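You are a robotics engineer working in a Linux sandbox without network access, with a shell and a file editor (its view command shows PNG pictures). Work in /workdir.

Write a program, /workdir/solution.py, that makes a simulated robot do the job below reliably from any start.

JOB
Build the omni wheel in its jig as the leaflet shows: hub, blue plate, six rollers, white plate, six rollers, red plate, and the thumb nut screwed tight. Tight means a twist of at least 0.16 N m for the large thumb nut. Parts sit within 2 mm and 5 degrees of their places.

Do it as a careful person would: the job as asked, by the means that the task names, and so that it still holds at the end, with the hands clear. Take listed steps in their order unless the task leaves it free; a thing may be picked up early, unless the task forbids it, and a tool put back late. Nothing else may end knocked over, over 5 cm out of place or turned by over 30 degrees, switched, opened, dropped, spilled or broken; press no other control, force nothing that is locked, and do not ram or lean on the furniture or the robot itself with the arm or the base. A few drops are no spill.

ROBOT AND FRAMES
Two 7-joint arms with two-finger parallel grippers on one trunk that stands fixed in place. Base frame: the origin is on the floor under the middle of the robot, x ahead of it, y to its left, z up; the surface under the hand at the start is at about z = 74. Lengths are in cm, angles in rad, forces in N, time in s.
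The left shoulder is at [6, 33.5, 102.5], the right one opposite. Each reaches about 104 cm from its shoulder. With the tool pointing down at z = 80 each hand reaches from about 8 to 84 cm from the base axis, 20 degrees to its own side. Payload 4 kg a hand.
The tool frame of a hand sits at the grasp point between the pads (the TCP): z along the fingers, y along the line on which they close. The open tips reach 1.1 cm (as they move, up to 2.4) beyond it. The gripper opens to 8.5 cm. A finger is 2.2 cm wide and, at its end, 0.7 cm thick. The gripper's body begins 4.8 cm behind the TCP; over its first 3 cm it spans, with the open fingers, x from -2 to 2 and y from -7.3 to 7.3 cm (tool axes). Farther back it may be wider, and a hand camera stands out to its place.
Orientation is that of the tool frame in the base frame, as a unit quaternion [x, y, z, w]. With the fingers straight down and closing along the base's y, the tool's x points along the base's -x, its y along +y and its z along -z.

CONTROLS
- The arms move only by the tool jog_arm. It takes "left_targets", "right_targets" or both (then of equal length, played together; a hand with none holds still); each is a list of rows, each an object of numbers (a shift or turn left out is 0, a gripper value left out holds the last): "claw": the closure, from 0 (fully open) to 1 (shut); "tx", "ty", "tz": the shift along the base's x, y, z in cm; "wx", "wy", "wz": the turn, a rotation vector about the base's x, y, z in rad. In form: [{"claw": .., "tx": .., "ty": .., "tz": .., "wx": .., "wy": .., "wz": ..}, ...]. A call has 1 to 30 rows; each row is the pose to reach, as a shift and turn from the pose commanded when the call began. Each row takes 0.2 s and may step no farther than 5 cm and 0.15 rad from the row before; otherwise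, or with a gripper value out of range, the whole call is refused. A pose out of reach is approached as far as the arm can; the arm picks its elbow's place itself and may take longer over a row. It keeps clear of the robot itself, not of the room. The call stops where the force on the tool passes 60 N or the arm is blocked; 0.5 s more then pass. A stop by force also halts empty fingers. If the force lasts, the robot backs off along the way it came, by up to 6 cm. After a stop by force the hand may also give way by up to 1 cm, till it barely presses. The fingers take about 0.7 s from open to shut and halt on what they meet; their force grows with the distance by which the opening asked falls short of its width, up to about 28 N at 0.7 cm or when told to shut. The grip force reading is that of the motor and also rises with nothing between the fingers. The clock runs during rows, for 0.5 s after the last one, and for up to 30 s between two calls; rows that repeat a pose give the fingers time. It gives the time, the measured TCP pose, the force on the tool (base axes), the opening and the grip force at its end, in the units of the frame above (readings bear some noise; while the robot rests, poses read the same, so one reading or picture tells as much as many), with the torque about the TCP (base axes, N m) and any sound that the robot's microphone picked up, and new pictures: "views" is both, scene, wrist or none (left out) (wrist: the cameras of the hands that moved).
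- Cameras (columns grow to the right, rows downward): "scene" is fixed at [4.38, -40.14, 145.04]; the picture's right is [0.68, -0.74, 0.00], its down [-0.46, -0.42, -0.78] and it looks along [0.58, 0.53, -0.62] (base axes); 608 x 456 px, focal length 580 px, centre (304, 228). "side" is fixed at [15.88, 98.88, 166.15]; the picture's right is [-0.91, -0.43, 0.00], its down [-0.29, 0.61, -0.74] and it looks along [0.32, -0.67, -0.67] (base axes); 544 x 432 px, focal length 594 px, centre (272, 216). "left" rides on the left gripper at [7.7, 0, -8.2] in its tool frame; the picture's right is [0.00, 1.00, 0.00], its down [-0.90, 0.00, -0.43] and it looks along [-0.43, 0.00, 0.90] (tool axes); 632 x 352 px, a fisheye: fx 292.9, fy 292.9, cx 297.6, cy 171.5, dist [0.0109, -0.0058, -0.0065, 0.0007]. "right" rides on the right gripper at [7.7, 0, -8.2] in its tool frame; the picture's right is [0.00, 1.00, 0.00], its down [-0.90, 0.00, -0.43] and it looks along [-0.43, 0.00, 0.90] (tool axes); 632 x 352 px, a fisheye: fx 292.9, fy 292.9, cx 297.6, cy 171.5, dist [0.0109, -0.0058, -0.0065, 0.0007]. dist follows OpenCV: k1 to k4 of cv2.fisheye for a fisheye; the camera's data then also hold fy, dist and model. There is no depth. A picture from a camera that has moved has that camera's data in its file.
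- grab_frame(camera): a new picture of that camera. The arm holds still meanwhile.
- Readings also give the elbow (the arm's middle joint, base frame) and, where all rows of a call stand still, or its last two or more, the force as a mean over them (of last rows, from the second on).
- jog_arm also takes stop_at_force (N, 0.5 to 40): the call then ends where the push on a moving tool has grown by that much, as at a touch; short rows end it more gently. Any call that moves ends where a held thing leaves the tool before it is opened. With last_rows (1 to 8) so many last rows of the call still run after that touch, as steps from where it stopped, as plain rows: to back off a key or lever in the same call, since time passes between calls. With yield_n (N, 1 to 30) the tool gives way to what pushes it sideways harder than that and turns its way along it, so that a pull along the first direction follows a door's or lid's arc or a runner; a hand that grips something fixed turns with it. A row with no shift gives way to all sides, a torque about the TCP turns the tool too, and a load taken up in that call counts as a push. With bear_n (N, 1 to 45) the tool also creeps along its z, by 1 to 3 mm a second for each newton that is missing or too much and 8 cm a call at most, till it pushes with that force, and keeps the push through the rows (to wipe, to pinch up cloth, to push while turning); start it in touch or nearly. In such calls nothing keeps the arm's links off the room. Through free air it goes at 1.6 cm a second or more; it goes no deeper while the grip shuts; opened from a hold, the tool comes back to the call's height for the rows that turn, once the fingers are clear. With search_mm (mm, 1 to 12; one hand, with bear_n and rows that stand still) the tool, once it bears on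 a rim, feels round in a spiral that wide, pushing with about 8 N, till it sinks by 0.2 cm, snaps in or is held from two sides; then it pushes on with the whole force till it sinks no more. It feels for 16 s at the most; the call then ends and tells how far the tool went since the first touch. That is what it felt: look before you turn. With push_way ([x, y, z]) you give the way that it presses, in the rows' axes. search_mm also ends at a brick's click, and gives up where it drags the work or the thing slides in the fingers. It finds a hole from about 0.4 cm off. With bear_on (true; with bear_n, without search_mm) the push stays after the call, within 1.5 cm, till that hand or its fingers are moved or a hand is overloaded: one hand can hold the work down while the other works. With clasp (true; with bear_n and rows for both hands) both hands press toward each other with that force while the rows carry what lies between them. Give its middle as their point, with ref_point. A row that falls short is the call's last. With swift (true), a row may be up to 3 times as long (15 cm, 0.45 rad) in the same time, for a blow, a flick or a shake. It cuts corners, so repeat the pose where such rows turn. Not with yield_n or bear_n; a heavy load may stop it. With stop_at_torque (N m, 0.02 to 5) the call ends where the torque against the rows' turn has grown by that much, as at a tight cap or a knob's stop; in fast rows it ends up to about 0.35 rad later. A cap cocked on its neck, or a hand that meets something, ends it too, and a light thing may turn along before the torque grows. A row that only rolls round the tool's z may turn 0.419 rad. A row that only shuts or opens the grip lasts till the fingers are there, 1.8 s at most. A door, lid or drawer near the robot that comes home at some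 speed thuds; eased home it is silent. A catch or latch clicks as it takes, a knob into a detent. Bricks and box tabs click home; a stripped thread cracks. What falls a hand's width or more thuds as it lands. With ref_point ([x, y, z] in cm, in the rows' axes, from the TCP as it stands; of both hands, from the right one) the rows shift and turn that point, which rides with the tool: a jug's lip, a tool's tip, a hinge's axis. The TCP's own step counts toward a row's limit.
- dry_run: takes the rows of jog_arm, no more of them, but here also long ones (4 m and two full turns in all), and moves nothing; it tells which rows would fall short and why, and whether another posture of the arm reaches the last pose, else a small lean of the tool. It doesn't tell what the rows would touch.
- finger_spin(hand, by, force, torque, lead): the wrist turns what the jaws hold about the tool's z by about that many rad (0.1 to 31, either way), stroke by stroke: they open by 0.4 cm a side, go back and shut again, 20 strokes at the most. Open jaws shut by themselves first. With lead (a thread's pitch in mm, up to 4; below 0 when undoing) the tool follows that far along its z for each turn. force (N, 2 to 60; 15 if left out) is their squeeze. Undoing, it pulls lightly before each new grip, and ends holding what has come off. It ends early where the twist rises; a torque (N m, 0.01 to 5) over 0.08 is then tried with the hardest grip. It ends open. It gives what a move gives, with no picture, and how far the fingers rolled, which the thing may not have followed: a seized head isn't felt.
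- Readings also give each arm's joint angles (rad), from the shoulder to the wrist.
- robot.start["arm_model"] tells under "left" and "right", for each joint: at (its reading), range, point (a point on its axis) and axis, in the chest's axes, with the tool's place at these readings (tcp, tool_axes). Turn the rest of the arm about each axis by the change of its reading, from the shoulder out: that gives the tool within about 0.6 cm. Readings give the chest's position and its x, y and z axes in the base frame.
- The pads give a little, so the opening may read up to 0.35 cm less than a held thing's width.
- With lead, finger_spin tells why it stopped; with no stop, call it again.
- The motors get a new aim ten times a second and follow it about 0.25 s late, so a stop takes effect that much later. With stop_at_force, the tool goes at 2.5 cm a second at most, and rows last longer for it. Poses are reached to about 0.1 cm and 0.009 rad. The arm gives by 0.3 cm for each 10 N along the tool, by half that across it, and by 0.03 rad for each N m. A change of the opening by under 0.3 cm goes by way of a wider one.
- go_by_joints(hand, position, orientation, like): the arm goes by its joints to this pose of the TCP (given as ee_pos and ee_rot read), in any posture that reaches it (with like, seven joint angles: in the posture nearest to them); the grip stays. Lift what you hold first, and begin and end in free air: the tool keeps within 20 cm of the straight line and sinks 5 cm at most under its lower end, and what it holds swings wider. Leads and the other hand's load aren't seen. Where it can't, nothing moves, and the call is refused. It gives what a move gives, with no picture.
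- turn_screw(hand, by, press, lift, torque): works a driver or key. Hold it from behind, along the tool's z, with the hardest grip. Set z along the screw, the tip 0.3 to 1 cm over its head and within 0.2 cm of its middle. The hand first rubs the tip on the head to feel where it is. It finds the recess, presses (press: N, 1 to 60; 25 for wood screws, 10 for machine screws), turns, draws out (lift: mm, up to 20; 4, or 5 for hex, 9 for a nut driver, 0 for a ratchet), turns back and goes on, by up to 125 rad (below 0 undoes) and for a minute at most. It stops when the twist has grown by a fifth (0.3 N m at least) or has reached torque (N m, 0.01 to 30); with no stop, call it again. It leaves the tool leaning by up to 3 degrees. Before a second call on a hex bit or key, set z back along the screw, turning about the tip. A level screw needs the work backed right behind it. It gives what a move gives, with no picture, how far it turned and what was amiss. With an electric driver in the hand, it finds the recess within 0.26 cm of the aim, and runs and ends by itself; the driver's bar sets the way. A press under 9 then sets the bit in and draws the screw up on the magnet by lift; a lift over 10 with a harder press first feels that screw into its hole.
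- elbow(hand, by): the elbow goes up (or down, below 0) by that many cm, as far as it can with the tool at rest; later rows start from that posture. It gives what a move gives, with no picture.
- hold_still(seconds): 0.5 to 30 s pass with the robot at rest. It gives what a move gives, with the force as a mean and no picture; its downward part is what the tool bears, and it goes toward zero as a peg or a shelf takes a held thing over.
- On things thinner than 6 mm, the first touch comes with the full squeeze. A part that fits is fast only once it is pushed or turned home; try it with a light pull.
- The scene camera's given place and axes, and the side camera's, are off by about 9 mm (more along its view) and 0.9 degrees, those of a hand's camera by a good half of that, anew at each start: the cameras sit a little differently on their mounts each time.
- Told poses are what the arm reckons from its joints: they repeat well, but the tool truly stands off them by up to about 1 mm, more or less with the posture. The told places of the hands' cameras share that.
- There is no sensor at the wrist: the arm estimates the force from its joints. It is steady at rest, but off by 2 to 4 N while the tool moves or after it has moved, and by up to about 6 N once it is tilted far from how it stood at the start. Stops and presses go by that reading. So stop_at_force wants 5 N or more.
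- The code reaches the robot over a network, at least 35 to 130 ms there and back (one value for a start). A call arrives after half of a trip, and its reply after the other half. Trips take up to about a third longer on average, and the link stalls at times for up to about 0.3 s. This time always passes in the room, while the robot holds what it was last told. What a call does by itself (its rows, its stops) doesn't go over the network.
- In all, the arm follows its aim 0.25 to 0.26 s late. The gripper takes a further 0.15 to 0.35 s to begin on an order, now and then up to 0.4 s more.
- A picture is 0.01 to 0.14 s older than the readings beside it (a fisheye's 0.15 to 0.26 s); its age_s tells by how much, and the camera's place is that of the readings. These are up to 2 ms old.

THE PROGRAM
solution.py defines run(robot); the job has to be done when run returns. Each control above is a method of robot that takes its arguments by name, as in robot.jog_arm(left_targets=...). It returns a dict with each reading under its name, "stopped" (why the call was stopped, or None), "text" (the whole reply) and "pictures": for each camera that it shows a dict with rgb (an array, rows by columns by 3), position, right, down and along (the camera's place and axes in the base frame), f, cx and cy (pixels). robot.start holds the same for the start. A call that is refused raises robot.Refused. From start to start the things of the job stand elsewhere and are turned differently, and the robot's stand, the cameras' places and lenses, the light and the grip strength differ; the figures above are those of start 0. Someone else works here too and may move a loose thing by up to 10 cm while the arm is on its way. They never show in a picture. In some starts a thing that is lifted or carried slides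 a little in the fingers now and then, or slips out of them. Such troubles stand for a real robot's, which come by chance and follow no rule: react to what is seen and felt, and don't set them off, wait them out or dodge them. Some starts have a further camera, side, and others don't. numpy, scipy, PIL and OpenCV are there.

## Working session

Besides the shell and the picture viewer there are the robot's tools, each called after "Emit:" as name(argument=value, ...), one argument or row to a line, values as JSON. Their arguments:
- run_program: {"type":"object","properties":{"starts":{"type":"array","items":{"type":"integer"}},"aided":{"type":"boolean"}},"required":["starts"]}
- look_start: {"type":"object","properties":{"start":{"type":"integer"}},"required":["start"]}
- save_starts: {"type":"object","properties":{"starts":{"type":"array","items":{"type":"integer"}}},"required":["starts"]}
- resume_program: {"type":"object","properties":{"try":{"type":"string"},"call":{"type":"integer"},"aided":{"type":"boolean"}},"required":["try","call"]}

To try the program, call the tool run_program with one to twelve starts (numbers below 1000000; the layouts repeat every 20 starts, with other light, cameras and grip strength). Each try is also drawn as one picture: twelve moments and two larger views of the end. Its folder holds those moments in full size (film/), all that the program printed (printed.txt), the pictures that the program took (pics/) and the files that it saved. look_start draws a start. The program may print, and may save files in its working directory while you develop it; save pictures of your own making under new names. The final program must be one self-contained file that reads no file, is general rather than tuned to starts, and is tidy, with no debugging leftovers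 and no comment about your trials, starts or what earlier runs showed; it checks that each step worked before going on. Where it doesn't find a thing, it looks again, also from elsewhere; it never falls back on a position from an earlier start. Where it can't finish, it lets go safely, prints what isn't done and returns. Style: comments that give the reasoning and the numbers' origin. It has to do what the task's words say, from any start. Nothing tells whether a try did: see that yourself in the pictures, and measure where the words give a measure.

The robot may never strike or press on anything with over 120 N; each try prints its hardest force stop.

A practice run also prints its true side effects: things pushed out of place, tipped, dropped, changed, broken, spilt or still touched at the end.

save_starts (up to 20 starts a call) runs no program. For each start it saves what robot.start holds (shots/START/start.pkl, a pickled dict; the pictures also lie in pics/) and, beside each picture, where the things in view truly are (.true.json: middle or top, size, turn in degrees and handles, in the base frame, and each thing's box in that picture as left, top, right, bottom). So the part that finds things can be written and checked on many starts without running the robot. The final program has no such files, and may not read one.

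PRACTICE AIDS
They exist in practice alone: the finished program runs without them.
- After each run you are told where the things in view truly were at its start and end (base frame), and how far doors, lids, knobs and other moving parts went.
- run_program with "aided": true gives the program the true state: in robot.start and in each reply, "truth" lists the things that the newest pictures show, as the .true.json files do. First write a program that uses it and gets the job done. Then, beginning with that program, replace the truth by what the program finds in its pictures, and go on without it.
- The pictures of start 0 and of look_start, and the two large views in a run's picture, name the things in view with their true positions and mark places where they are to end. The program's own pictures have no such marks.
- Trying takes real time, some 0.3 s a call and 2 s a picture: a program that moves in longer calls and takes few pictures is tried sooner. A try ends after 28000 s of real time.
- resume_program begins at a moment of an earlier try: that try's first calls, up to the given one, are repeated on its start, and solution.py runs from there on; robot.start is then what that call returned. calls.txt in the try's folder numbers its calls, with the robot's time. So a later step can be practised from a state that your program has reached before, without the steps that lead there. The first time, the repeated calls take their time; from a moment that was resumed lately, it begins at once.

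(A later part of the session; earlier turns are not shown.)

```bash
cd /workdir && cat src/50_hand.py src/55_handling.py src/60_bench.py
```

```text
# ------------------------------------------------------------------ hands

DOWN = np.diag([-1.0, 1, -1, 1])
FULL_OPENING = 8.53


class Trouble(Exception):
    """A step did not go as planned; it may be tried again."""


def tool_pose(place, yaw, lean=(0, 0, 0)):
    """The tool pointing down, turned by yaw and then leant by a rotation vector."""
    return pose(place, lean) @ spin(yaw) @ DOWN


def yaw_and_lean(T):
    lean = swing(-UP, T[:3, 2])
    return yaw_of(pose(turn=-lean) @ T @ DOWN), lean


class Hand:
    """One arm with its gripper and camera."""
    # The lengths of the arm's model; the reach leaves the elbow a little bent.
    UPPER_ARM, FOREARM, WRIST, REACH = 42.1, 31.4, 30.95, 72.5

    def __init__(self, robot, side):
        self.robot, self.side = robot, side
        self.sign = 1 if side == "left" else -1
        self.shoulder = np.add(robot.start["chest position"], robot.start["arm_model"][side]["point"][1])
        self.home = tool_pose((38, 38 * self.sign, 102), 0.5 * self.sign)
        self.mount, self.mount_share = TOLD_MOUNT, 0.0
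        self.load = self.hold = None
        self.failed = []
        self.read(robot.start)

    def read(self, reply, aim=None):
        """Take in a reply. The commanded pose isn't told: it is followed from the
        rows, and taken from the measured one wherever a call ended otherwise."""
        turn = Rotation.from_quat(reply[self.side + "_ee_rot"]).as_rotvec()
        self.tool = pose(reply[self.side + "_ee_pos"], turn)
        self.width = reply[self.side + "_grip_width"]
        self.last_joint = reply[self.side + "_joint angles"][6]
        followed = aim is not None and not reply["stopped"] and norm((aim - self.tool)[:3, 3]) < 0.15
        self.aim = aim if followed else self.tool
        if self.load:
            self.load.place = self.tool @ self.hold
            if self.width < widths(self.load, self.hold)[0] - 0.6:
                self.load.lost, self.load = True, None
                raise Trouble("it slipped out of the fingers")
        return reply

    def arm(self, T):
        return apply(T, (0, 0, -self.WRIST)) - self.shoulder

    def wrist_joints(self, T):
        """The last three joints with the elbow straight up. The last one, the roll, is
        counted from 0 to 2 pi: its range ends where the camera faces the shoulder."""
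        arm = self.arm(T)
        far = norm(arm)
        bend = np.arccos(np.clip((far ** 2 + self.FOREARM ** 2 - self.UPPER_ARM ** 2) / (2 * far * self.FOREARM), -1, 1))
        forearm = spin(heading(arm)) @ pitch(bend - np.arcsin(arm[2] / far))
        R = forearm[:3, :3].T @ T[:3, :3]
        return (np.arctan2(R[1, 2], -R[2, 2]), np.arccos(R[0, 2]),
                self.sign * np.arctan2(-R[0, 1], -R[0, 0]) % (2 * np.pi))

    def roll(self, T):
        return self.wrist_joints(T)[2]

    def reaches(self, T):
        """Is the wrist in reach, ahead of the trunk and neither straight nor at a limit?"""
        arm = self.arm(T)
        if not 28 < norm(arm) < self.REACH or arm[0] < 16 or any(norm(T - failed) < 0.4 for failed in self.failed):
            return False
        swivel, bend, roll = self.wrist_joints(T)
        return abs(swivel) < 1.6 and 0.4 < bend < 1.95 and 0.15 < roll < 2 * np.pi - 0.5

    def lined_up(self, T):
        """Is the tool turned like T, and over it or behind it?"""
        off = inv(self.aim) @ T
        return np.trace(off) > 3.96 and min(apart(self.aim, T), norm(off[:2, 3])) < 1.2 and off[2, 3] < 8

    def way(self, A, B, step):
        """Poses from A to B that keep to a row's limits and to the last joint's range."""
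        (yaw, lean), (last_yaw, last_lean) = yaw_and_lean(A), yaw_and_lean(B)
        turn = self.sign * (self.roll(B) - self.roll(A)) + heading(self.arm(B)) - heading(self.arm(A))
        turn += wrap(last_yaw - yaw - turn)
        shift, tip = (B - A)[:3, 3], last_lean - lean
        count = int(max(norm(shift) / step, np.hypot(turn, norm(tip)) / 0.12)) + 1
        return [tool_pose(A[:3, 3] + k * shift, yaw + k * turn, lean + k * tip)
                for k in np.arange(1, count + 1) / count]

    def play(self, poses, width=None, **options):
        """Go through poses, one a row; tells why that stopped, if it did."""
        claw = {} if width is None else {"claw": float(np.clip(1 - width / FULL_OPENING, 0, 1))}
        for start in range(0, len(poses), 24):
            batch = poses[start:start + 24]
            steps = [np.r_[(T - self.aim)[:3, 3], turn_of(T @ inv(self.aim))].tolist() for T in batch]
            rows = [dict(zip(("tx", "ty", "tz", "wx", "wy", "wz"), step), **claw) for step in steps]
            reply = self.read(self.robot.jog_arm(**{self.side + "_targets": rows}, **options), batch[-1])
            if reply["stopped"]:
                return reply["stopped"]
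        return None

    def move(self, *goals, step=3.5, **options):
        """Go straight through some goals; two more rows let the arm come to rest."""
        poses = [T for A, B in zip((self.aim, *goals), goals) for T in self.way(A, B, step)]
        return self.play(poses + poses[-1:] * 2, **options)

    def settle(self, goal):
        """The arm stops up to a millimetre beside its aim. Nudge the aim till the miss
        across the tool is a third of that, content with a little less at each try."""
        for allowed in np.linspace(0.025, 0.06, 10):
            miss = (goal - self.tool)[:3, 3]
            if norm(miss * (1, 1, 0.3)) < allowed:
                break
            self.play([pose(0.6 * miss) @ self.aim])
        self.aim = goal

    def shut(self):
        """The tips advance as the fingers shut, so that is guarded like a move. A call also
        ends where the first pad to touch pushes the part away; only a second stop counts."""
        return all(self.play([self.aim] * 3, 0, stop_at_force=20) for _ in range(2))

    def open(self, width):
        """A call ends where something leaves the fingers, so it may take two."""
        self.load = None
        if self.play([self.aim] * 3, width):
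            self.play([self.aim] * 3, width)

    def unwind(self):
        """Roll to the middle of the last joint's range."""
        angles = np.linspace(0, -self.sign * self.last_joint, int(abs(self.last_joint) / 0.14) + 2)
        self.play([self.aim @ spin(angle) for angle in (*angles[1:], angles[-1], angles[-1])])

    def look(self):
        return View(self.robot.grab_frame(camera=self.side)["pictures"][self.side], self.mount, self.width)

    def unfold(self):
        """Go home in the posture that reaches() is about: elbow up and out, wrist bent down."""
        like = [-0.15 * self.sign, 0.1, 0.0, 1.9, 0.0, 1.15, 2.7]
        self.read(self.robot.go_by_joints(hand=self.side, position=self.home[:3, 3].tolist(), like=like,
                                          orientation=Rotation.from_matrix(self.home[:3, :3]).as_quat().tolist()))


# -------------------------------------------------- how parts are handled

@dataclass
class Handling:
    width: float        # between the pads
    room: float         # how much wider the fingers open on the way to the part
    pinch: np.ndarray   # the pinched spot in the part's frame, with y across the pads
    depths: tuple       # how far the tips may pass that spot, the best first
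    twins: list         # turns that leave the part as it is
    leans: tuple        # of the tool about the line on which it closes
    seat_lean: float    # the most that the tool may lean when it puts the part in
    height: float       # of the part's origin over that of its base in the wheel
    lead: float         # how far over its seat the part meets the first rim
    rests: tuple        # tilts at which it may be set down, the best first


def turns(count):
    return [spin(2 * np.pi * k / count) for k in range(count)]


def either_way(*values):
    return (0, *(side * value for value in values for side in (1, -1)))


def plate_handling(plate, height):
    """Plates are held in two opposite notches, with the tips just short of the underside."""
    return Handling(width=2 * Plate.NOTCH, room=2.9, pinch=spin(np.pi / 2), depths=(plate.star - 0.12, plate.star - 0.4),
                    twins=turns(6), leans=either_way(0.05, 0.1, 0.2), seat_lean=0.2,
                    height=height, lead=HUB.SHOULDER + plate.thick - height, rests=(0,))


HANDLING = {
    HUB: Handling(width=1.9, room=2.7, pinch=level(0, 0, 3.5, np.pi / 2), depths=(0.9,),
                  twins=turns(6), leans=either_way(0.1, 0.2, 0.35, 0.5), seat_lean=0.4,
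                  height=0.1, lead=0.9, rests=(0, HUB.LYING)),
    BLUE: plate_handling(BLUE, HUB.SEAT + BLUE.thick),
    WHITE: plate_handling(WHITE, HUB.SEAT + BLUE.thick + WHITE.thick),
    RED: plate_handling(RED, HUB.SEAT + BLUE.thick + WHITE.thick + RED.thick),
    # A roller is held by the very tips, so that it enters its pocket ahead of the fingers.
    ROLLER: Handling(width=2.15, room=1.25, pinch=rise(0), depths=(0.5, 0.25, 0.0, -0.2),
                     twins=[end @ roll(angle) for angle in either_way(0.1, 0.2, 0.35, 0.5) for end in turns(2)],
                     leans=either_way(0.1, 0.2, 0.4, 0.7, 1.0), seat_lean=0.3,
                     height=-0.3, lead=1.15, rests=(0, 0.6)),
    # The nut rights itself from 0.6 rad; from upside down it takes two grips, with a rest on its rim.
    NUT: Handling(width=3.15, room=2.05, pinch=rise(-NUT.DISC / 2), depths=(0.45, 0.2, 0.0),
                  twins=turns(12), leans=either_way(*np.arange(0.1, 0.75, 0.1)), seat_lean=0.08,
                  height=HUB.TOP - HUB.SHOULDER + NUT.HIGH, lead=0.0, rests=(0, 0.6, np.pi / 2)),
}
# How far a fit may take a part from where it is expected, along and about its own
# axes; 0.001 marks a turn that can't be seen or can't happen. A loose part is free,
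# a held one is lined up by the pads, a seated one has only the play of its seat.
PLATES = dict.fromkeys((BLUE, WHITE, RED), LOOSE)
FREE = {**PLATES, HUB: (0.5, 0.5, 0.5, 0.05, 0.05, 0.3),
        ROLLER: (0.5, 0.5, 0.6, 0.001, 0.1, 0.2), NUT: (0.5, 0.5, 0.6, 0.15, 0.15, 0.001)}
HELD = {**PLATES, HUB: (0.2, 0.2, 0.2, 0.01, 0.01, 0.001),
        ROLLER: (0.2, 0.03, 0.2, 0.001, 0.02, 0.01), NUT: (0.2, 0.2, 0.2, 0.02, 0.02, 0.001)}
SEATED = {**PLATES, HUB: (0.1, 0.1, 0.3, 0.02, 0.02, 0.01),
          ROLLER: (0.05, 0.2, 0.05, 0.001, 0.02, 0.05), NUT: FREE[NUT]}


def end_on(part, hold):
    return part.shape is ROLLER and abs(hold[1, 0]) > 0.7


def widths(part, hold):
    """The fingers' opening on a part that they hold so, and on the way to it."""
    how = HANDLING[part.shape]
    width = 2 * ROLLER.PIN_END if end_on(part, hold) else how.width
    return width, width + how.room


def ways_to_hold(part):
    """Each way is a price, the part's pose in the tool's frame and the tool poses that take it so."""
    how, place, tilt = HANDLING[part.shape], part.place, tilt_of(part.place)
    toppled = part.shape in (HUB, NUT) and tilt > 0.9
    ways = list(product(enumerate(how.depths), [0], how.leans, [how.pinch]))
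    if toppled:
        # From above, with the pads' middle or corner. The turn that rights the part
        # is shared between the lean at the grip and that at the release.
        ways += product(enumerate((0.45, 0.2, 0.0)), either_way(0.8), either_way(0.25, 0.5, 0.7, 0.87),
                        [how.pinch @ pitch(tilt) @ end for end in turns(2)])
    if toppled or part.shape is NUT:
        place = place @ spin(heading(place[2]) - yaw_of(how.pinch))   # the first twin then closes level
    if part.shape is ROLLER:
        # One that has no room at its middle is taken near an end, or by its pin's ends.
        ways += product(enumerate(how.depths[:3], 3), [0], how.leans, [level(x, 0, 0) for x in (0.9, -0.9)])
        ways += product(enumerate(how.depths[:2]), [0], [0], [spin(np.pi / 2)])
    for (rank, depth), aside, lean, pinch in ways:
        tips = Fingers.reach(widths(part, inv(pinch))[0])
        grip = pinch @ pitch(lean) @ level(aside, 0, tips - depth) @ DOWN
        yield 2 * rank + 4 * abs(aside), inv(grip), [place @ twin @ grip for twin in how.twins]


# -------------------------------------------------------------- the bench

# A true fit meets 60 to 100 % of the edge samples. One on clutter meets under half,
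# though the best of a wide search may reach 60 %.
MET, SURE = 0.5, 0.65
NOTHING = None, 0
# The part of the table that the hands can reach: x from, x to, y from, y to.
WHOLE_TABLE = (18, 100, -55, 60)


class Thing:
    """place is where a thing was last known, also while it is lost; slot is a roller's pose in the rack."""

    def __init__(self, name, shape, slot=None):
        self.name, self.shape, self.slot, self.place = name, shape, slot, None
        self.lost, self.racked, self.seated = True, slot is not None, False

    @property
    def middle(self):
        return middle_of(self.shape, self.place)


class Bench:
    """What is known of the things on the table."""

    def __init__(self):
        self.leaflet, self.jig = Thing("leaflet", LEAFLET), Thing("jig", JIG)
        self.tray, self.rack = Thing("tray", TRAY), Thing("rack", RACK)
        self.hub, self.nut = Thing("hub", HUB), Thing("thumb nut", NUT)
        self.plates = [Thing("blue plate", BLUE), Thing("white plate", WHITE), Thing("red plate", RED)]
        self.rollers = [Thing(f"roller {k + 1}", ROLLER, slot) for k, slot in enumerate(RACK.slots)]
        self.things = [self.leaflet, self.jig, self.tray, self.rack, *self.unseated()]

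    def unseated(self):
        """The parts that are not in the wheel yet, in the leaflet's order."""
        blue, white, red = self.plates
        parts = [self.hub, blue, *self.rollers[:6], white, *self.rollers[6:], red, self.nut]
        return [part for part in parts if not part.seated]

    def known(self, but):
        return [thing for thing in self.things if not thing.lost and thing not in but]

    def taken(self, points, margin=0.0, but=()):
        """Which points lie within a margin of a known thing, or under the table's top?"""
        taken = points[:, 2] < TABLE
        for thing in self.known(but):
            near = norm(points - thing.place[:3, 3], axis=1) < thing.shape.size + margin
            if near.any():
                taken[near] |= thing.shape.holds(apply(inv(thing.place), points[near]), margin)
        return taken

    def covers(self, points, margin, but=()):
        return self.taken(points, margin, but).any()

    def lift_to_clear(self, points, but):
        """How far some points have to rise to be 1.2 cm clear of everything. Beside
        the leaflet, which is too tall to be passed over, less room has to do."""
        def clear(lift):
            risen = points + lift * UP
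            return not self.covers(risen, 1.2, [*but, self.leaflet]) and not self.covers(risen, 0.3, but)

        lifts = np.maximum(np.arange(1.2, 14, 0.3) + TABLE - points[:, 2].min(), 0)
        return lifts[bisect_left(lifts[:-1], True, key=clear)]

    def measure(self, thing, views, guesses, spread, searches=(NARROW, WIDE)):
        """The best fit from several guesses, and its share of edges met."""
        others = [(other.shape, other.place) for other in self.known([thing, self.tray])
                  if apart(other.place, guesses[0]) < other.shape.size + thing.shape.size + 4]
        best = guesses[0], 0
        for guess, reaches in product(guesses, searches):
            best = max(best, locate(thing.shape, guess, views, spread, others, reaches), key=second)
            if best[1] > 0.85:
                break
        return best

    def update(self, thing, place, share, needed=MET):
        """Take over a fit if it is good. A tilt under 3 degrees is the fit's own error, as is a part sunk in the table."""
        if share <= needed:
            return False
        if thing.shape is ROLLER:
            place = place @ roll(-np.arctan2(place[2, 1], place[2, 2]))   # its y is kept level
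        if tilt_of(place) < 0.05:
            place = levelled(place)
        if thing.shape in HANDLING:
            place = rise(max(0, TABLE - 0.05 - lowest(thing.shape, place))) @ place
        thing.place, thing.lost = place, False
        return True

    def refine(self, thing, views):
        """Find a part again within a centimetre of where it is expected."""
        yaws = either_way(SIXTH / 3) if thing is self.hub else (0,)
        guesses = [level(x, y, 0) @ thing.place @ spin(yaw)
                   for x, y in ((0, 0), (0.5, 0), (-0.5, 0), (0, 0.5), (0, -0.5)) for yaw in yaws]
        # The rack's rails fix a roller's height and tilt, which one picture tells badly.
        spread = (0.5, 0.5, 0.02, 0.001, 0.005, 0.05) if thing.racked else FREE[thing.shape]
        return self.update(thing, *self.measure(thing, views, guesses, spread))

    def refine_base(self, part, views):
        """The base can only have turned a little; the rest is the camera's error."""
        base = self.base_of(part)
        self.update(base, *self.measure(base, views, [base.place], (0.2, 0.2, 0.03, 0.002, 0.002, 0.05)))

    def free(self, thing, place):
        """Has a thing room there? The hub doesn't count, since plates and nut go around it."""
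        return not self.covers(middle_of(thing.shape, place)[None], 0, [thing, self.hub])

    def hints(self, thing, views, area, lifts, count):
        """Places in an area, at some heights over the usual one, whose colours suggest a thing: each
        is a score, the poses that it may rest in and their spread. Each pattern's best come first."""
        hints = []
        for pattern in PATTERNS[thing.shape]:
            peaks = sorted((peak for lift in lifts for peak in scan(pattern, views, area, lift)), key=first)[::-1]
            peaks = ((score, T) for score, T in peaks if self.free(thing, T @ pattern.rests[0]))
            hints += [(rank, score, [T @ rest for rest in pattern.rests], pattern.spread)
                      for rank, (score, T) in enumerate(islice(peaks, count))]
        return [hint[1:] for hint in sorted(hints, key=first)]

    def match(self, thing, views, guesses, spread):
        place, share = self.measure(thing, best_views(views, middle_of(thing.shape, guesses[0])), guesses, spread)
        return place, share * self.free(thing, place)

    def spot(self, thing, views):
        """The likeliest pose on the table of a thing that rests as usual, and its share of edges met."""
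        matches = [(score, self.match(thing, views, guesses, spread))
                   for score, guesses, spread in self.hints(thing, views, WHOLE_TABLE, [0], 4)]
        return max(matches, key=lambda match: match[0] + match[1][1], default=(0, NOTHING))[1]

    def spot_fallen(self, part, views, area):
        """The same for a part that may lie on other things, up to the hub's top, and turned in any way."""
        lifts = (-2, 0, 2, 4) if part in self.plates else (0, 1.5, 3, 4.5)
        last = [] if part.place is None else [[part.place]]
        best, tried = NOTHING, []
        for guesses in last + [hint[1] for hint in self.hints(part, views, area, lifts, 60)]:
            middle = middle_of(part.shape, guesses[0])
            if best[1] < 0.8 and all(norm(middle - other) > 2 for other in tried):
                tried.append(middle)
                tumbled = tumble(part.shape, guesses[0], best_views(views, middle), self.taken)
                best = max(best, self.match(part, views, [*guesses, *tumbled[:8]], FREE[part.shape]), key=second)
        return best

    def take_stock(self, views):
        """Find all that is not in the wheel. Rollers that lie in the rack go where it goes."""
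        for thing in (self.leaflet, self.jig, self.rack, *self.plates, self.tray, self.nut, self.hub):
            if thing.lost or not (thing.seated or thing is self.jig):
                self.update(thing, *self.spot(thing, views), MET if thing.place is None else SURE)
        for roller, slot in zip(self.rollers, [] if self.rack.lost else RACK.slots):
            place = level(*self.rack.place[:2, 3], TABLE + RACK.HIGH, yaw_of(self.rack.place)) @ slot
            if roller.racked and (roller.place is None or apart(roller.place, place) > 0.5):
                roller.place, roller.lost = place, False

    def top_plate(self):
        return next((plate for plate in self.plates[::-1] if plate.seated), None)

    def twist(self):
        """How far the wheel stands turned against the jig, within the hexagons' play."""
        plate = self.top_plate()
        return wrap(yaw_of(plate.place) + plate.shape.hole - yaw_of(self.jig.place), SIXTH) if plate else 0.0

    def base_of(self, part):
        """The thing that tells where a part belongs."""
        return self.top_plate() if part.shape in (ROLLER, NUT) else self.jig

    def seats(self, part):
        """The free places for a part in the wheel; the nut's is on top of the stud."""
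        base = levelled(self.base_of(part).place) @ rise(HANDLING[part.shape].height)
        if part.shape is ROLLER:
            pockets = [base @ spin(k * SIXTH) @ level(Plate.AXLE, 0, 0, np.pi / 2) for k in range(6)]
            taken = [roller.place for roller in self.rollers if roller.seated and roller is not part]
            return [T for T in pockets if all(norm((T - other)[:3, 3]) > 2 for other in taken)]
        return [base @ spin(self.twist() - part.shape.hole) if part in self.plates else base]

    def nearest_seat(self, part):
        seats = (seat @ twin for seat in self.seats(part) for twin in HANDLING[part.shape].twins)
        return levelled(min(seats, key=lambda seat: norm(seat - part.place)))

    def in_seat(self, part):
        """The bounds are what the pictures tell apart; a part caught on a rim lies at least 0.5 cm high."""
        off = inv(self.nearest_seat(part)) @ part.place
        askew = tilt_of(off) if part is self.nut else norm(turn_of(off))
        return norm(off[:2, 3]) < 0.3 and off[2, 3] < 0.35 and askew < 0.1

    def free_spot(self, part):
        """A bare spot of the table before the jig, where both hands can grip a part anew."""
        spots = lattice(np.arange(-24, 1, 3), np.arange(-30, 31, 3), 0)
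        spots = spots[np.argsort(norm(spots - (-15, 0, 0), axis=1))] + (*self.jig.place[:2, 3], TABLE + 1)
        for margin in (8, 5, 2):
            for spot in spots:
                if not self.covers(spot[None], norm(body(part.shape)[:, :2], axis=1).max() + margin, [part]):
                    return level(*spot[:2], TABLE)
        raise Trouble("there is no free spot on the table")
```

```bash
cd /workdir && cat src/70_job.py
```

```text
# ---------------------------------------------------------------- the job

# From this far behind a grip the camera sees the part 15 cm away, at 0.5 mm a pixel.
HOVER = 4.0
# Places of the right and the left hand from which their pictures overlap on the table.
SURVEY_SPOTS = ((38, -38), (58, -28), (44, -12)), ((38, 38), (62, 36), (62, 8), (38, 5))


class Job:
    def __init__(self, robot):
        self.robot, self.bench = robot, Bench()
        self.hands = [Hand(robot, "right"), Hand(robot, "left")]
        self.hand = self.hands[0]
        # Each survey has the cameras turned another way, and so sees what the last one missed.
        self.survey_rolls = cycle((0.4, 1.5, 5.2, 2.8))
        self.tight = self.straight = False

    # ---- planning

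    def cheapest(self, hand, poses, openings, but=(), limit=np.inf):
        """The price and the best of some tool poses: in reach, upright, with room
        around the gripper and little turning. What the tool is lined up with is kept."""
        def effort(T):
            lean = tilt_of(T @ DOWN)
            turning = abs(hand.roll(T) - hand.roll(hand.aim))
            return 2 * (lean > 0.04) + 10 * lean * (1 + lean) + 0.3 * turning + 3 * (not hand.lined_up(T))

        envelope = np.vstack([Fingers(width).envelope() for width in openings])
        best = np.inf, None
        for price, T in sorted(((effort(T), T) for T in poses if hand.reaches(T)), key=first):
            if price >= min(best[0], limit):
                break
            points = apply(T, envelope)
            if points[:, 2].min() > TABLE + 0.1:
                crowding = next((extra for margin, extra in ((0, np.inf), (0.3, 4), (0.8, 1.5), (1.5, 0.5))
                                 if self.bench.covers(points, margin, but)), 0)
                best = min(best, (price + crowding, T), key=first)
        return best

    def plan_seat(self, hand, part, hold):
        """The price and the tool pose for putting a part that is held so in the wheel."""
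        how = HANDLING[part.shape]
        goals = [seat @ twin @ inv(hold) for seat in self.bench.seats(part) for twin in how.twins]
        goals = [T for T in goals if tilt_of(T @ DOWN) < how.seat_lean and not end_on(part, hold)]
        if part.shape is NUT:
            # Amid the last joint's range there is room for the first turn on the thread.
            goals = [T for T in goals if abs(hand.roll(T) - np.pi) < 0.35]
        wheel = [self.bench.jig, *(plate for plate in self.bench.plates if plate.seated)]
        return self.cheapest(hand, goals, [how.width + 0.3], [part, *wheel])

    def plan_rest(self, hand, part, hold):
        """The price and the tool pose for setting a part down on the table."""
        spot, plans = self.bench.free_spot(part), []
        for rank, tilt in enumerate(HANDLING[part.shape].rests):
            rests = [pose(turn=angle * hold[1, :3]) for angle in {tilt, -tilt}]
            goals = [spot @ turn @ rise(-lowest(part.shape, rest)) @ rest @ inv(hold)
                     for rest in rests for turn in turns(12)]
            price, goal = self.cheapest(hand, goals, widths(part, hold), [part])
            plans.append((price + 15 * rank + 50 * (tilt > 1), goal))
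        return min(plans, key=first)

    def plan_grip(self, part, for_seat):
        """The hand, its pose and the hold for a grip with which the part can also be put down:
        in its seat or, at the price of a second grip, on the table."""
        best = (np.inf,)
        for (extra, hold, grips), hand in product(ways_to_hold(part), self.hands):
            extra += 0.1 * norm(part.middle - hand.shoulder) + 0.5 * (hand is not self.hand)
            limit = best[0] - extra - 3   # putting it down costs at least 3
            price, grip = self.cheapest(hand, grips if limit > 0 else [], widths(part, hold), [part], limit)
            price += extra
            if for_seat and price < best[0]:
                best = min(best, (price + self.plan_seat(hand, part, hold)[0], hand, grip, hold), key=first)
            if price + 15 < best[0]:
                best = min(best, (price + 15 + self.plan_rest(hand, part, hold)[0], hand, grip, hold), key=first)
        if best[0] == np.inf:
            # Rollers are all alike, so one that is hemmed in can wait till the others are gone.
            self.bench.rollers.sort(key=lambda roller: roller is part)
            part.lost = part is self.bench.unseated()[0]
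            raise Trouble("no hand can get at it")
        return best[1:]

    # ---- moving and looking about

    def use(self, hand):
        """One hand works at a time; the other waits at its side of the table."""
        if hand is not self.hand:
            self.travel(self.hand.home)
            self.hand = hand

    def travel(self, goal, width=None):
        """Go over what is in the way, no higher than needed, so that a part that slips doesn't fall far."""
        hand = self.hand
        points = np.vstack([Fingers(hand.width).envelope(), Fingers(width or hand.width).envelope()])
        if hand.load:
            points = np.vstack([points, apply(hand.hold, body(hand.load.shape))])
        pace = 2.0 if hand.load else 4.0
        stops = [hand.aim, *hand.way(hand.aim, goal, pace)]
        lifts = [self.bench.lift_to_clear(np.vstack([apply(T, points) for T in (A, *hand.way(A, B, 1.5))]), [hand.load])
                 for A, B in zip(stops, stops[1:])]
        stops = [rise(max(pair)) @ T for T, *pair in zip(stops, [0, *lifts], [*lifts, 0])]
        across = [T for A, B in zip(stops, stops[1:]) for T in hand.way(A, B, 1.1 * pace)]
        stopped = hand.play(hand.way(hand.aim, stops[0], 1.5) + across + hand.way(stops[-1], goal, 1.2) + [goal] * 2, width)
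        if stopped or norm(hand.tool - goal) > 1:
            hand.failed.append(goal)
            raise Trouble(stopped or "the arm fell short")

    def survey(self):
        """Pictures of the whole table. The fingers show at several openings, which calibrates the cameras."""
        views, turn = [], next(self.survey_rolls)
        for hand, spots in zip(self.hands, SURVEY_SPOTS):
            self.use(hand)
            own = []
            for (x, y), width in zip(spots, (FULL_OPENING, 6.0, 3.0, FULL_OPENING)):
                place = np.array([x, y, TABLE + 28])
                self.travel(tool_pose(place, heading(place - hand.shoulder) + hand.sign * turn), width)
                own.append(hand.look())
            if hand.mount_share < 0.8:
                hand.mount, hand.mount_share = max((hand.mount, hand.mount_share), calibrate(own), key=second)
            for view in own:
                view.mount = hand.mount
            views += own
        self.bench.take_stock(views)
        return views

    def look_around(self, point):
        """Pictures of a spot from three sides, with the tips 17 cm over the table."""
        self.use(min(self.hands, key=lambda hand: norm(point - hand.shoulder) + 15 * (hand is not self.hand)))
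        hand, views = self.hand, []
        out = unit((point - hand.shoulder) * (1, 1, 0))
        place = np.r_[point[:2], TABLE + 18] - out * max(0, norm((point - hand.shoulder)[:2]) - 66)
        for turn in sorted((0.3, 2.4, 4.5), reverse=bool(hand.roll(hand.aim) > 2.4)):
            poses = [tool_pose(place - back * out, heading(out) + hand.sign * turn) for back in (0, 4, 8, 12)]
            goal = next((T for T in poses if self.cheapest(hand, [T], [FULL_OPENING])[0] < np.inf), None)
            if goal is not None:
                self.travel(goal, FULL_OPENING)
                views.append(hand.look())
        return views

    def search(self, part):
        """Look for a lost part around its last place and, unless that leaves no doubt, on the whole table."""
        bench, best = self.bench, NOTHING
        if part.place is not None and not part.racked:
            views = self.look_around(part.middle)
            if views:
                best = bench.spot_fallen(part, views, part.middle[[0, 0, 1, 1]] + (-16, 16, -16, 16))
        for _ in range(2):
            if best[1] < SURE:
                views = self.survey()
                if not part.lost:
                    return
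                best = max(best, bench.spot_fallen(part, views, WHOLE_TABLE), key=second)
        if not bench.update(part, *best):
            raise Trouble("it was not found")
        part.racked = False

    # ---- taking a part

    def sight(self, part, for_seat):
        """Bring a hand over a part and find it afresh, for it may have been moved. Gives the grip and the hold."""
        hand, grip, hold = self.plan_grip(part, for_seat)
        for _ in range(4):
            self.use(hand)
            opening, views = widths(part, hold)[1], []
            if not part.racked:
                # A second picture, from the side, tells the height.
                sides = [grip @ pose((x, y, -HOVER - 3)) for x in (0, 4) for y in (7, -7)]
                side = self.cheapest(hand, sides, [opening])[1]
                if side is not None:
                    self.travel(side, opening)
                    views.append(hand.look())
            self.travel(grip @ rise(-HOVER), opening)
            if not self.bench.refine(part, [hand.look(), *views]):
                break
            hand, grip, hold = self.plan_grip(part, for_seat)
            if hand is self.hand and hand.lined_up(grip) and widths(part, hold)[1] == opening:
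                return grip, hold
        part.lost = True
        raise Trouble("it is not where it was")

    def enter_notches(self, grip):
        """Feed the fingers into a plate's notches, which leave them half a millimetre a side; where
        they catch on the corners, try beside. Wide open fingers are shorter, so the tool dips for it."""
        hand, opening, inside = self.hand, self.hand.width, 2 * Plate.STEP - 0.5
        dip = Fingers.reach(2 * Plate.NOTCH) - Fingers.reach(inside)
        for x in either_way(0.07, 0.14):
            if hand.move(grip @ level(x, 0, dip), step=0.3, stop_at_force=7):
                return False
            hand.settle(hand.aim)
            hand.play([hand.aim] * 3, inside)
            if hand.width < inside + 0.2:
                return not hand.move(hand.aim @ rise(-dip))
            hand.open(opening)
        return False

    def grasp(self, part, grip, width):
        """Go down to a grip and shut; if the width isn't the part's, open and come back."""
        hand = self.hand
        hover, opening = hand.aim, hand.width
        if (not hand.move(grip @ rise(-2.5), grip, step=0.45, stop_at_force=7)
                and (part not in self.bench.plates or self.enter_notches(grip))
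                and not hand.shut() and abs(hand.width - width) < 0.35):
            return
        hand.open(opening)
        hand.move(hover, step=1.5)
        raise Trouble("the grip missed")

    def pick(self, part, for_seat):
        grip, hold = self.sight(part, for_seat)
        self.grasp(part, grip, widths(part, hold)[0])
        hand = self.hand
        # The pads centre the part between them; the other ways it stays where it was.
        hand.hold = pose((inv(hand.tool) @ grip)[:3, 3] * (1, 0, 1)) @ hold
        hand.load, part.racked = part, False

    # ---- putting it down

    def release(self, opening):
        self.hand.open(opening)
        self.hand.move(self.hand.aim @ rise(-HOVER), step=1.0)

    def set_down(self):
        """Lower the held part till it touches, and let go."""
        hand, part = self.hand, self.hand.load
        hand.move(rise(TABLE - 0.6 - lowest(part.shape, part.place)) @ hand.aim, step=0.15, stop_at_force=6)
        self.release(widths(part, hand.hold)[1])

    def set_aside(self):
        goal = self.plan_rest(self.hand, self.hand.load, self.hand.hold)[1]
        if goal is not None:
            self.travel(rise(1.2) @ goal)
        self.set_down()

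    def look_at_load(self):
        """One picture tells how the part sits in the fingers and where its base is;
        errors of the camera's pose cancel between the two."""
        hand, part = self.hand, self.hand.load
        view = hand.look()
        guesses = [view.tool @ level(x, 0, 0) @ hand.hold for x in either_way(0.25, 0.5, 0.75)]
        place, share = self.bench.measure(part, [view], guesses, HELD[part.shape], [NARROW])
        if share > MET:
            hand.hold, part.place = inv(view.tool) @ place, place
        self.bench.refine_base(part, [view])
        return share > MET

    def insert(self, goal):
        """Lower the part into its seat. Tells whether it got past the rim."""
        hand, part = self.hand, self.hand.load
        lead = HANDLING[part.shape].lead
        entry = rise(lead + 0.2) @ goal
        if hand.move(entry, step=0.4, stop_at_force=7):
            return False
        hand.settle(entry)
        if part.shape is ROLLER:
            # The tips stop on the plate, with the barrel in its pocket and the pins just over their slots.
            tips = apply(goal, Fingers(hand.width).envelope())[:, 2].min()
            hand.move(rise(self.bench.top_plate().place[2, 3] - tips) @ goal, step=0.1, stop_at_force=6)
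            return (hand.tool - goal)[2, 3] < lead - 0.15
        if part.shape is NUT:
            hand.move(rise(-0.3) @ goal, step=0.08, stop_at_force=6)
            # The first turn is about the nut's own axis, wherever it sits in the fingers.
            nut = hand.aim @ hand.hold
            hand.play([nut @ level(0, 0, -0.12 * k, -2.2 * k) @ inv(hand.hold) for k in np.linspace(0.05, 1, 20)])
            return True
        for _ in range(3):
            if (hand.tool - goal)[2, 3] > lead - 0.3:
                hand.move(rise(lead - 0.45) @ goal, step=0.08, stop_at_force=6)
            if (hand.tool - goal)[2, 3] < lead - 0.3:
                hand.move(rise(-0.1) @ goal, step=0.25, stop_at_force=8)
            if (hand.tool - goal)[2, 3] < 0.3:
                break
            # The hexagons have 0.3 mm of play, less than the arm's error: feel for the way in.
            hand.play([hand.aim] * 3, bear_n=10, search_mm=2.5, push_way=[0, 0, -1])
            goal = level(*(hand.tool - goal)[:2, 3], 0) @ goal
        return (hand.tool - goal)[2, 3] < lead - 0.3

    def check(self, part):
        """See that a part lies in its seat."""
        bench, views = self.bench, [self.hand.look()]
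        bench.refine_base(part, views)
        guesses = [bench.nearest_seat(part), levelled(part.place)]
        seen = bench.update(part, *bench.measure(part, views, guesses, SEATED[part.shape], [NARROW]))
        part.seated = seen and bench.in_seat(part)
        if not part.seated:
            part.lost = True
            raise Trouble("it does not show in its seat")

    def seat(self):
        """Put the held part in the wheel, or aside if this grip doesn't allow that. Later tries go a little
        to either side along the tool's x, which one picture can mistake for a change of height."""
        hand, part = self.hand, self.hand.load
        goal = self.plan_seat(hand, part, hand.hold)[1]
        for tries, x in enumerate((0, *either_way(0.08, 0.16))):
            if goal is None:
                break
            self.travel(rise(HANDLING[part.shape].lead + 1.3) @ goal)
            sure = self.look_at_load() or tries > 0
            goal = self.plan_seat(hand, part, hand.hold)[1]
            if sure and goal is not None and hand.lined_up(goal) and self.insert(goal @ level(x, 0, 0)):
                self.release(hand.width + 0.8)
                self.check(part)
                return
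        self.set_aside()

    # ---- the nut

    def nut_grip(self):
        """The tool over the seated nut, amid the last joint's range, with the tips at the disc's underside."""
        place = self.bench.nut.place[:3, 3] + (Fingers.reach(2 * NUT.RIM) - NUT.DISC) * UP
        return tool_pose(place, heading(place - self.hand.shoulder) + np.pi)

    def tighten(self):
        """Screw the nut down till it twice stands a twist well over the 0.16 N m asked for."""
        hand, bench, nut, how = self.hand, self.bench, self.bench.nut, HANDLING[NUT]
        plate, proofs = bench.top_plate(), 0
        self.travel(self.nut_grip() @ rise(-HOVER), how.width + 0.8)
        for _ in range(8):
            hand.move(self.nut_grip(), step=0.45, stop_at_force=7)
            # The thread measures 1.5 mm a turn.
            reply = hand.read(self.robot.finger_spin(hand=hand.side, by=12, lead=1.5, torque=0.22))
            hand.unwind()
            if not bench.refine(nut, [hand.look()]) or not bench.in_seat(nut):
                nut.seated, nut.lost = False, True
                raise Trouble("the nut does not show on the stud")
            down = (nut.place - plate.place)[2, 3] < NUT.HIGH + 0.25
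            proofs += down and "rose to the torque" in (reply["stopped"] or "")
            if proofs == 2:
                self.tight = True
                return
        raise Trouble("the nut does not get tight")

    def straighten(self):
        """Tightening drags the wheel through the hexagons' play, up to 5 degrees, which is 4 mm
        at the rollers. Turn it back by the nut; that takes far less twist than would undo it."""
        hand, bench, how = self.hand, self.bench, HANDLING[NUT]
        hand.move(self.nut_grip() @ rise(-HOVER), step=1.0)
        for allowed in (0.012, 0.016, 0.02, 0.04):
            views = [hand.look()]
            if not (bench.refine(bench.top_plate(), views) and bench.refine(bench.nut, views)):
                raise Trouble("the wheel does not show")
            twist = bench.twist()
            if abs(twist) < allowed:
                self.straight = True
                return
            self.grasp(bench.nut, self.nut_grip(), how.width)
            hand.play([hand.aim @ spin(k * twist) for k in np.linspace(0.1, 1, 10)], stop_at_torque=0.08)
            self.release(how.width + 0.8)

    # ---- the whole

    def step(self):
        """Do the next thing that is due, whatever state the last step left."""
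        bench, nut, load = self.bench, self.bench.nut, self.hand.load
        due = next(iter(bench.unseated()), None)
        if self.tight:
            self.straighten()
        elif due is None:
            self.tighten()
        elif load is due:
            self.seat()
        elif load:
            self.set_aside()
        elif due.lost:
            self.search(due)
            due.seated = bench.in_seat(due)   # it may have fallen right in
        elif nut.lost and nut.place is not None:
            self.search(nut)
        elif not nut.lost and apart(nut.place, bench.jig.place) < 9.5:
            # The wheel, 6.3 cm in radius, and the fingers around it would cover the nut.
            self.pick(nut, for_seat=nut is due)
        else:
            self.pick(due, for_seat=True)

    def attempt(self, task, action, *arguments):
        try:
            action(*arguments)
        except (Trouble, self.robot.Refused) as trouble:
            print(f"{task}: {trouble}")

    def build(self):
        for hand in self.hands:
            self.attempt("unfolding", hand.unfold)
        for _ in range(4):
            if any(thing.lost for thing in self.bench.things):
                self.attempt("looking", self.survey)
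        if self.bench.jig.lost:
            print("The jig was not found.")
            return
        tries = Counter()
        # A part takes two steps, up to six where it has to be gripped anew; the rest are for mishaps.
        while self.undone() and tries[self.undone()[0]] < 16:
            tries[self.undone()[0]] += 1
            self.attempt(self.undone()[0], self.step)

    def withdraw(self):
        for put_down in (self.set_aside, self.set_down):
            if self.hand.load:
                self.attempt("letting go", put_down)
        self.attempt("withdrawing", self.travel, self.hand.home)

    def undone(self):
        return ([part.name for part in self.bench.unseated()]
                + ["tightening"] * (not self.tight) + ["straightening"] * (not self.straight))


def run(robot):
    job = Job(robot)
    try:
        job.build()
    finally:
        job.withdraw()
        print("Not done: " + ", ".join(job.undone()) if job.undone() else "The wheel is built and its nut is tight.")
```

```bash
cd /workdir && cat my/dev.py my/lib.py my/st.py my/build.sh; ls runs | tail -20; ls my
```

```text
# ---- development only
import pickle, time
np.set_printoptions(suppress=True, precision=2, linewidth=200)
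LOG=open('log.txt','w'); SHOTS=[]; NCALL=[0]; TRUTH={}; JOB=[]; NOW=[0]
def log(*a):
    _print(f'[{NCALL[0]}]',*[f'{x:.2f}' if isinstance(x,(float,np.floating)) else x for x in a],file=LOG,flush=True)
import builtins; _print=builtins.print
def print(*a): log('!!',*a)
def V3(v,f='.2f'): return '('+','.join(format(x,f) for x in v)+')'
def P(T): return f'{V3(T[:3,3])} y{np.degrees(yaw_of(T)):.1f} t{np.degrees(tilt_of(T)):.1f}' if T is not None else None
def D(T): return f'{V3(10*T[:3,3],".1f")}mm{V3(np.degrees(turn_of(T)),".1f")}'
class Spy:
    def __init__(s,r): s.r=r; s.start=r.start; s.Refused=r.Refused
    def __getattr__(s,n):
        f=getattr(s.r,n)
        def g(**k):
            NCALL[0]+=1; r=f(**k); NOW[0]=r.get('time_s',NOW[0])
            if 'truth' in r: TRUTH['now']=r['truth']
            keys=('time_s','left_','right_','chest','left joints allow','right joints allow')
            t=' '.join(l for l in r['text'].split('\n') if not l.startswith(keys)).split('; the commanded')[0].replace('the force on the tool changed by as much as was asked','FORCE')
            if n!='grab_frame' and t.strip(): log('   >',n,t[:300])
            return r
        return g
def look(self):
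    pic=self.robot.grab_frame(camera=self.side)["pictures"][self.side]; v=View(pic,self.mount,self.width); v.n=NCALL[0]
    SHOTS.append(dict(n=NCALL[0],cam=self.side,pic=pic,width=self.width,mount=self.mount,truth=TRUTH.get('now'),hold=self.hold,load=self.load and self.load.name,
       things=[(t.name,t.place,t.lost,t.racked,t.seated) for t in JOB[0].bench.things]))
    return v
Hand.look=look
NAMES={'hub':'hex hub','blu':'lower plate','whi':'middle plate','red':'upper plate','rol':'roller'}
def terr(t,T=None):
    T=t.place if T is None else T
    c=[q for q in TRUTH.get('now') or [] if q['name']==NAMES.get(t.name[:3])]
    if not c or T is None: return ''
    m=apply(T,(0,0,3.2 if t.shape is HUB else -getattr(t.shape,'thick',0)/2)); q=min(c,key=lambda q:norm(m-q['centre']))
    return f"err{V3(10*(m-q['centre']),'.0f')} tt{q['tilt']}"
def hook(cls,name,after=None,before=None):
    f=getattr(cls,name,None)
    if f is None: return
    def g(self,*a,**k):
        b=before(self,*a,**k) if before else None
        r=f(self,*a,**k)
        if after: after(self,r,b,*a,**k)
        return r
    setattr(cls,name,g)
LAST={}
hook(Job,'__init__',lambda s,*a:JOB.append(s))
hook(Job,'step',before=lambda s:log('==',s.undone()[:1],f'{NOW[0]:.0f}s'))
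hook(Job,'survey',lambda s,*a:log('survey',[round(h.mount_share,2) for h in s.hands]))
hook(Bench,'measure',lambda s,r,b,t,*a,**k:LAST.__setitem__(t,r))
hook(Bench,'update',lambda s,r,b,t,p,sh,*a:LAST.__setitem__(t,(p,sh)))
for _n in ('spot','spot_fallen'): hook(Bench,_n,lambda s,r,b,t,*a,n=_n:log(n,t.name,r[1]>MET,float(r[1]),P(r[0]),terr(t,r[0])))
hook(Bench,'refine',lambda s,r,b,t,v:log('refine',t.name,LAST[t][1],P(LAST[t][0]),terr(t)))
hook(Job,'sight',lambda s,r,*a:log('grip',s.hand.side,f'lean{np.degrees(tilt_of(r[0]@DOWN)):.0f} roll{s.hand.roll(r[0]):.1f} hold{V3(r[1][:3,3])}'))
hook(Hand,'shut',lambda s,*a:log('width',s.width))
SET=[]
hook(Hand,'read',lambda s,*a,**k:SET.append((s.tool,s.aim)))
def _s0(s,g,*a): SET.clear(); SET.append((s.tool,s.aim))
hook(Hand,'settle',lambda s,r,b,g,*a:log('settle',*[V3(10*(T-g)[:3,3],'.1f')+'a'+V3(10*(A-g)[:3,3],'.1f') for T,A in SET]),_s0)
hook(Job,'look_at_load',lambda s,r,b:log('held',LAST[s.hand.load][1],V3(10*(s.hand.hold-b)[:3,3],'.1f'),V3(np.degrees(turn_of(s.hand.hold@inv(b))),'.1f'),terr(s.hand.load),'base',LAST[s.bench.base_of(s.hand.load)][1]),lambda s:s.hand.hold)
hook(Job,'insert',lambda s,r,b,g:log('insert',r,V3(10*(s.hand.tool-g)[:3,3],'.1f'),f'lean{np.degrees(tilt_of(g@DOWN)):.0f}'))
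def _chk(s,r,b,t):
    seat=min((q@w for q in s.seats(t) for w in turns(2 if t.shape is ROLLER else 12)),key=lambda T:norm(T-LAST[t][0]))
    log('check',t.name,r,LAST[t][1],D(inv(seat)@LAST[t][0]),terr(t,seat),f'twist{np.degrees(s.twist()):.1f}')
hook(Bench,'in_seat',_chk)
hook(Job,'set_aside',lambda s,*a:log('aside',P(s.hand.tool@DOWN)))
_run=run
def run(robot):
    t=time.process_time()
    try: _run(Spy(robot))
    finally:
        pickle.dump(SHOTS,open('shots.pkl','wb')); log('cpu',time.process_time()-t,'pics',len(SHOTS))
import glob,pickle
for f in sorted(glob.glob('/workdir/src/*.py')): exec(compile(open(f).read(),f,'exec'))
np.set_printoptions(suppress=True,precision=3,linewidth=170)
def load(run):
    S=pickle.load(open(f'/workdir/runs/{run}/shots.pkl','rb')); V=[]
    for s in S:
        v=View(s['pic'],TOLD_MOUNT,s['read'][s['cam']+'_grip_width']); v.tag=s['tag']; v.hand=s['cam']; v.raw=s['pic']['rgb']; V.append(v)
    return V
def calib(V):
    for h in ('left','right'):
        m,sh=calibrate([v for v in V if v.hand==h and v.tag=='jig'])
        for v in V:
            if v.hand==h: v.mount=m
    return V
def crop(v,uv,size=500,pad=12,pts=None):
    m=(uv.min(0)+uv.max(0))/2; h=(uv.max(0)-uv.min(0)).max()/2+pad; s=size/2/h
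    A=np.array([[s,0,size/2-s*m[0]],[0,s,size/2-s*m[1]]]); im=cv2.warpAffine(np.clip(getattr(v,'raw',v.rgb),0,255).astype(np.uint8),A,(size,size),flags=cv2.INTER_CUBIC)
    for u in (uv if pts is None else pts)@A[:,:2].T+A[:,2]: cv2.circle(im,tuple(np.round(u*16).astype(int)),16,(0,255,0),-1,cv2.LINE_AA,4)
    return im
def sheet(ims,cols,out='/workdir/my/a.png'):
    ims=list(ims)
    while len(ims)%cols: ims.append(ims[0]*0)
    cv2.imwrite(out,np.vstack([np.hstack(ims[r*cols:r*cols+cols]) for r in range(len(ims)//cols)])[...,::-1])
STS=(0,2,4,5,6,10,11,13,15,18)
def load2(run):
    S=pickle.load(open(f'/workdir/runs/{run}/shots.pkl','rb')); V={}
    M={s['cam']:s['mount'] for s in S}
    for s in S:
        v=View(s['pic'],M[s['cam']],s['width']); v.hand=s['cam']; v.raw=s['pic']['rgb']; v.truth=s['truth']; v.things=s['things']; v.n=s['n']; V[s['n']]=v
    return V
def P(T): return f'{T[:3,3].round(2)} y{np.degrees(yaw_of(T)):.1f} t{np.degrees(tilt_of(T)):.1f}'
def D(T): return f'{(10*T[:3,3]).round(2)}mm {np.degrees(turn_of(T)).round(1)}'
def pics(run,ns,cols=2):
    V=load2(run); ims=[]
    for n in ns:
        im=np.array(V[n].raw,np.uint8).copy(); cv2.putText(im,str(n),(5,20),0,.6,(255,255,0),2); ims.append(im)
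    sheet(ims,cols)
def job_at(run,n=None):
    """A Job with the beliefs that the run had at picture n."""
    S=pickle.load(open(f'/workdir/runs/{run}/shots.pkl','rb')); s=S[-1] if n is None else [q for q in S if q['n']==n][0]
    class R: start=pickle.load(open(f"/workdir/shots/{int(run.split('start')[1])%20}/start.pkl",'rb'))
    j=Job(R)
    for t,q in zip(j.bench.things,s['things']): _,t.place,t.lost,t.racked,t.seated=q
    for h in j.hands: h.aim=h.tool=h.home
    return j
import sys,re,glob,numpy as np
run=sys.argv[1]; A={}
def add(k,v): A.setdefault(k,[]).append(float(v))
for d in sorted(glob.glob(f'/workdir/runs/{run}_start*'),key=lambda d:int(d.split('start')[1])):
    L=open(d+'/log.txt').read().split('\n'); out=[]; begun=False; cur=''
    for l in L:
        w=l.split()
        if len(w)<2: continue
        n=w[0][1:-1]
        if w[1]=='==': begun=True; cur=w[2][2:5]
        m=re.search(r' (\d\.\d\d) ',l)
        if w[1]=='spot_fallen' or w[1]=='spot' and 'False' in l: out.append(f"{n}spot:{w[2][:3]}{'-' if 'False' in l else '+'}{m and m[1]}")
        if w[1]=='refine':
            add('refine '+w[2][:3],m[1])
            if float(m[1])<.56: out.append(f'{n}ref:{w[2][:3]}{m[1]}')
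        if w[1]=='held':
            add('held '+cur,w[2]); add('base '+cur,w[-1])
            if float(w[2])<.56: out.append(f'{n}held:{cur}{w[2]}')
        if w[1]=='check': add('check '+cur,m[1])
        if w[1]=='insert':
            add('ins '+cur,w[3].strip('()').split(',')[2])
            if w[2]=='False': out.append(f'{n}ins-{cur}')
        if w[1]=='!!' and not(out and out[-1].endswith(' '.join(w[2:])[:60])): out.append('OK' if 'is built' in l else f"{n}!{' '.join(w[2:])[:60]}")
        if w[1]=='>' and not re.search('FORCE$|finger_spin',l): out.append(f"{n}>{cur}:{' '.join(w[3:])[:int(sys.argv[2]) if sys.argv[2:] else 12]}")
    print(d.split('start')[1]+':',' | '.join(out)[:700])
print('; '.join(f'{k} {min(v):.2f}/{np.median(v):.2f}/{max(v):.2f}' for k,v in sorted(A.items())))
#!/bin/bash
# build.sh [extra files]: concatenates src/*.py and the extras into solution.py
cd /workdir; cat src/*.py "$@" > solution.py; python -m py_compile solution.py && wc -l solution.py
009_start4
009_start6
010_start23
010_start24
010_start26
010_start33
010_start34
010_start36
010_start37
010_start39
011_start11
011_start12
011_start2
011_start30
011_start43
011_start44
011_start46
011_start53
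011_start54
011_start56
a.png
b.png
base_x.py
build.sh
cal.pkl
cam.py
d1.py
d2.py
d3.py
dev.py
drops.pkl
e1.py
e2.py
e3.py
e4.py
e5.py
e6.py
e7.py
ed.py
fit.py
found.pkl
found2.pkl
g1.py
g2.py
g3.py
g4.py
g5.py
g6.py
h1.py
h2.py
head.py
held.pkl
known.py
leaf.pkl
lib.py
mock.py
mont.py
o0
o1
o1.py
p1.py
p2.py
r1.py
s1.py
s2.py
s3.py
scenes0.png
scenes1.png
st.py
t1.py
t2.py
t3.py
t4.py
t5.py
t6.py
t7.py
t8.py
t9.py
tr.py
x0.npy
x1.py
x2.py
x3.py
```

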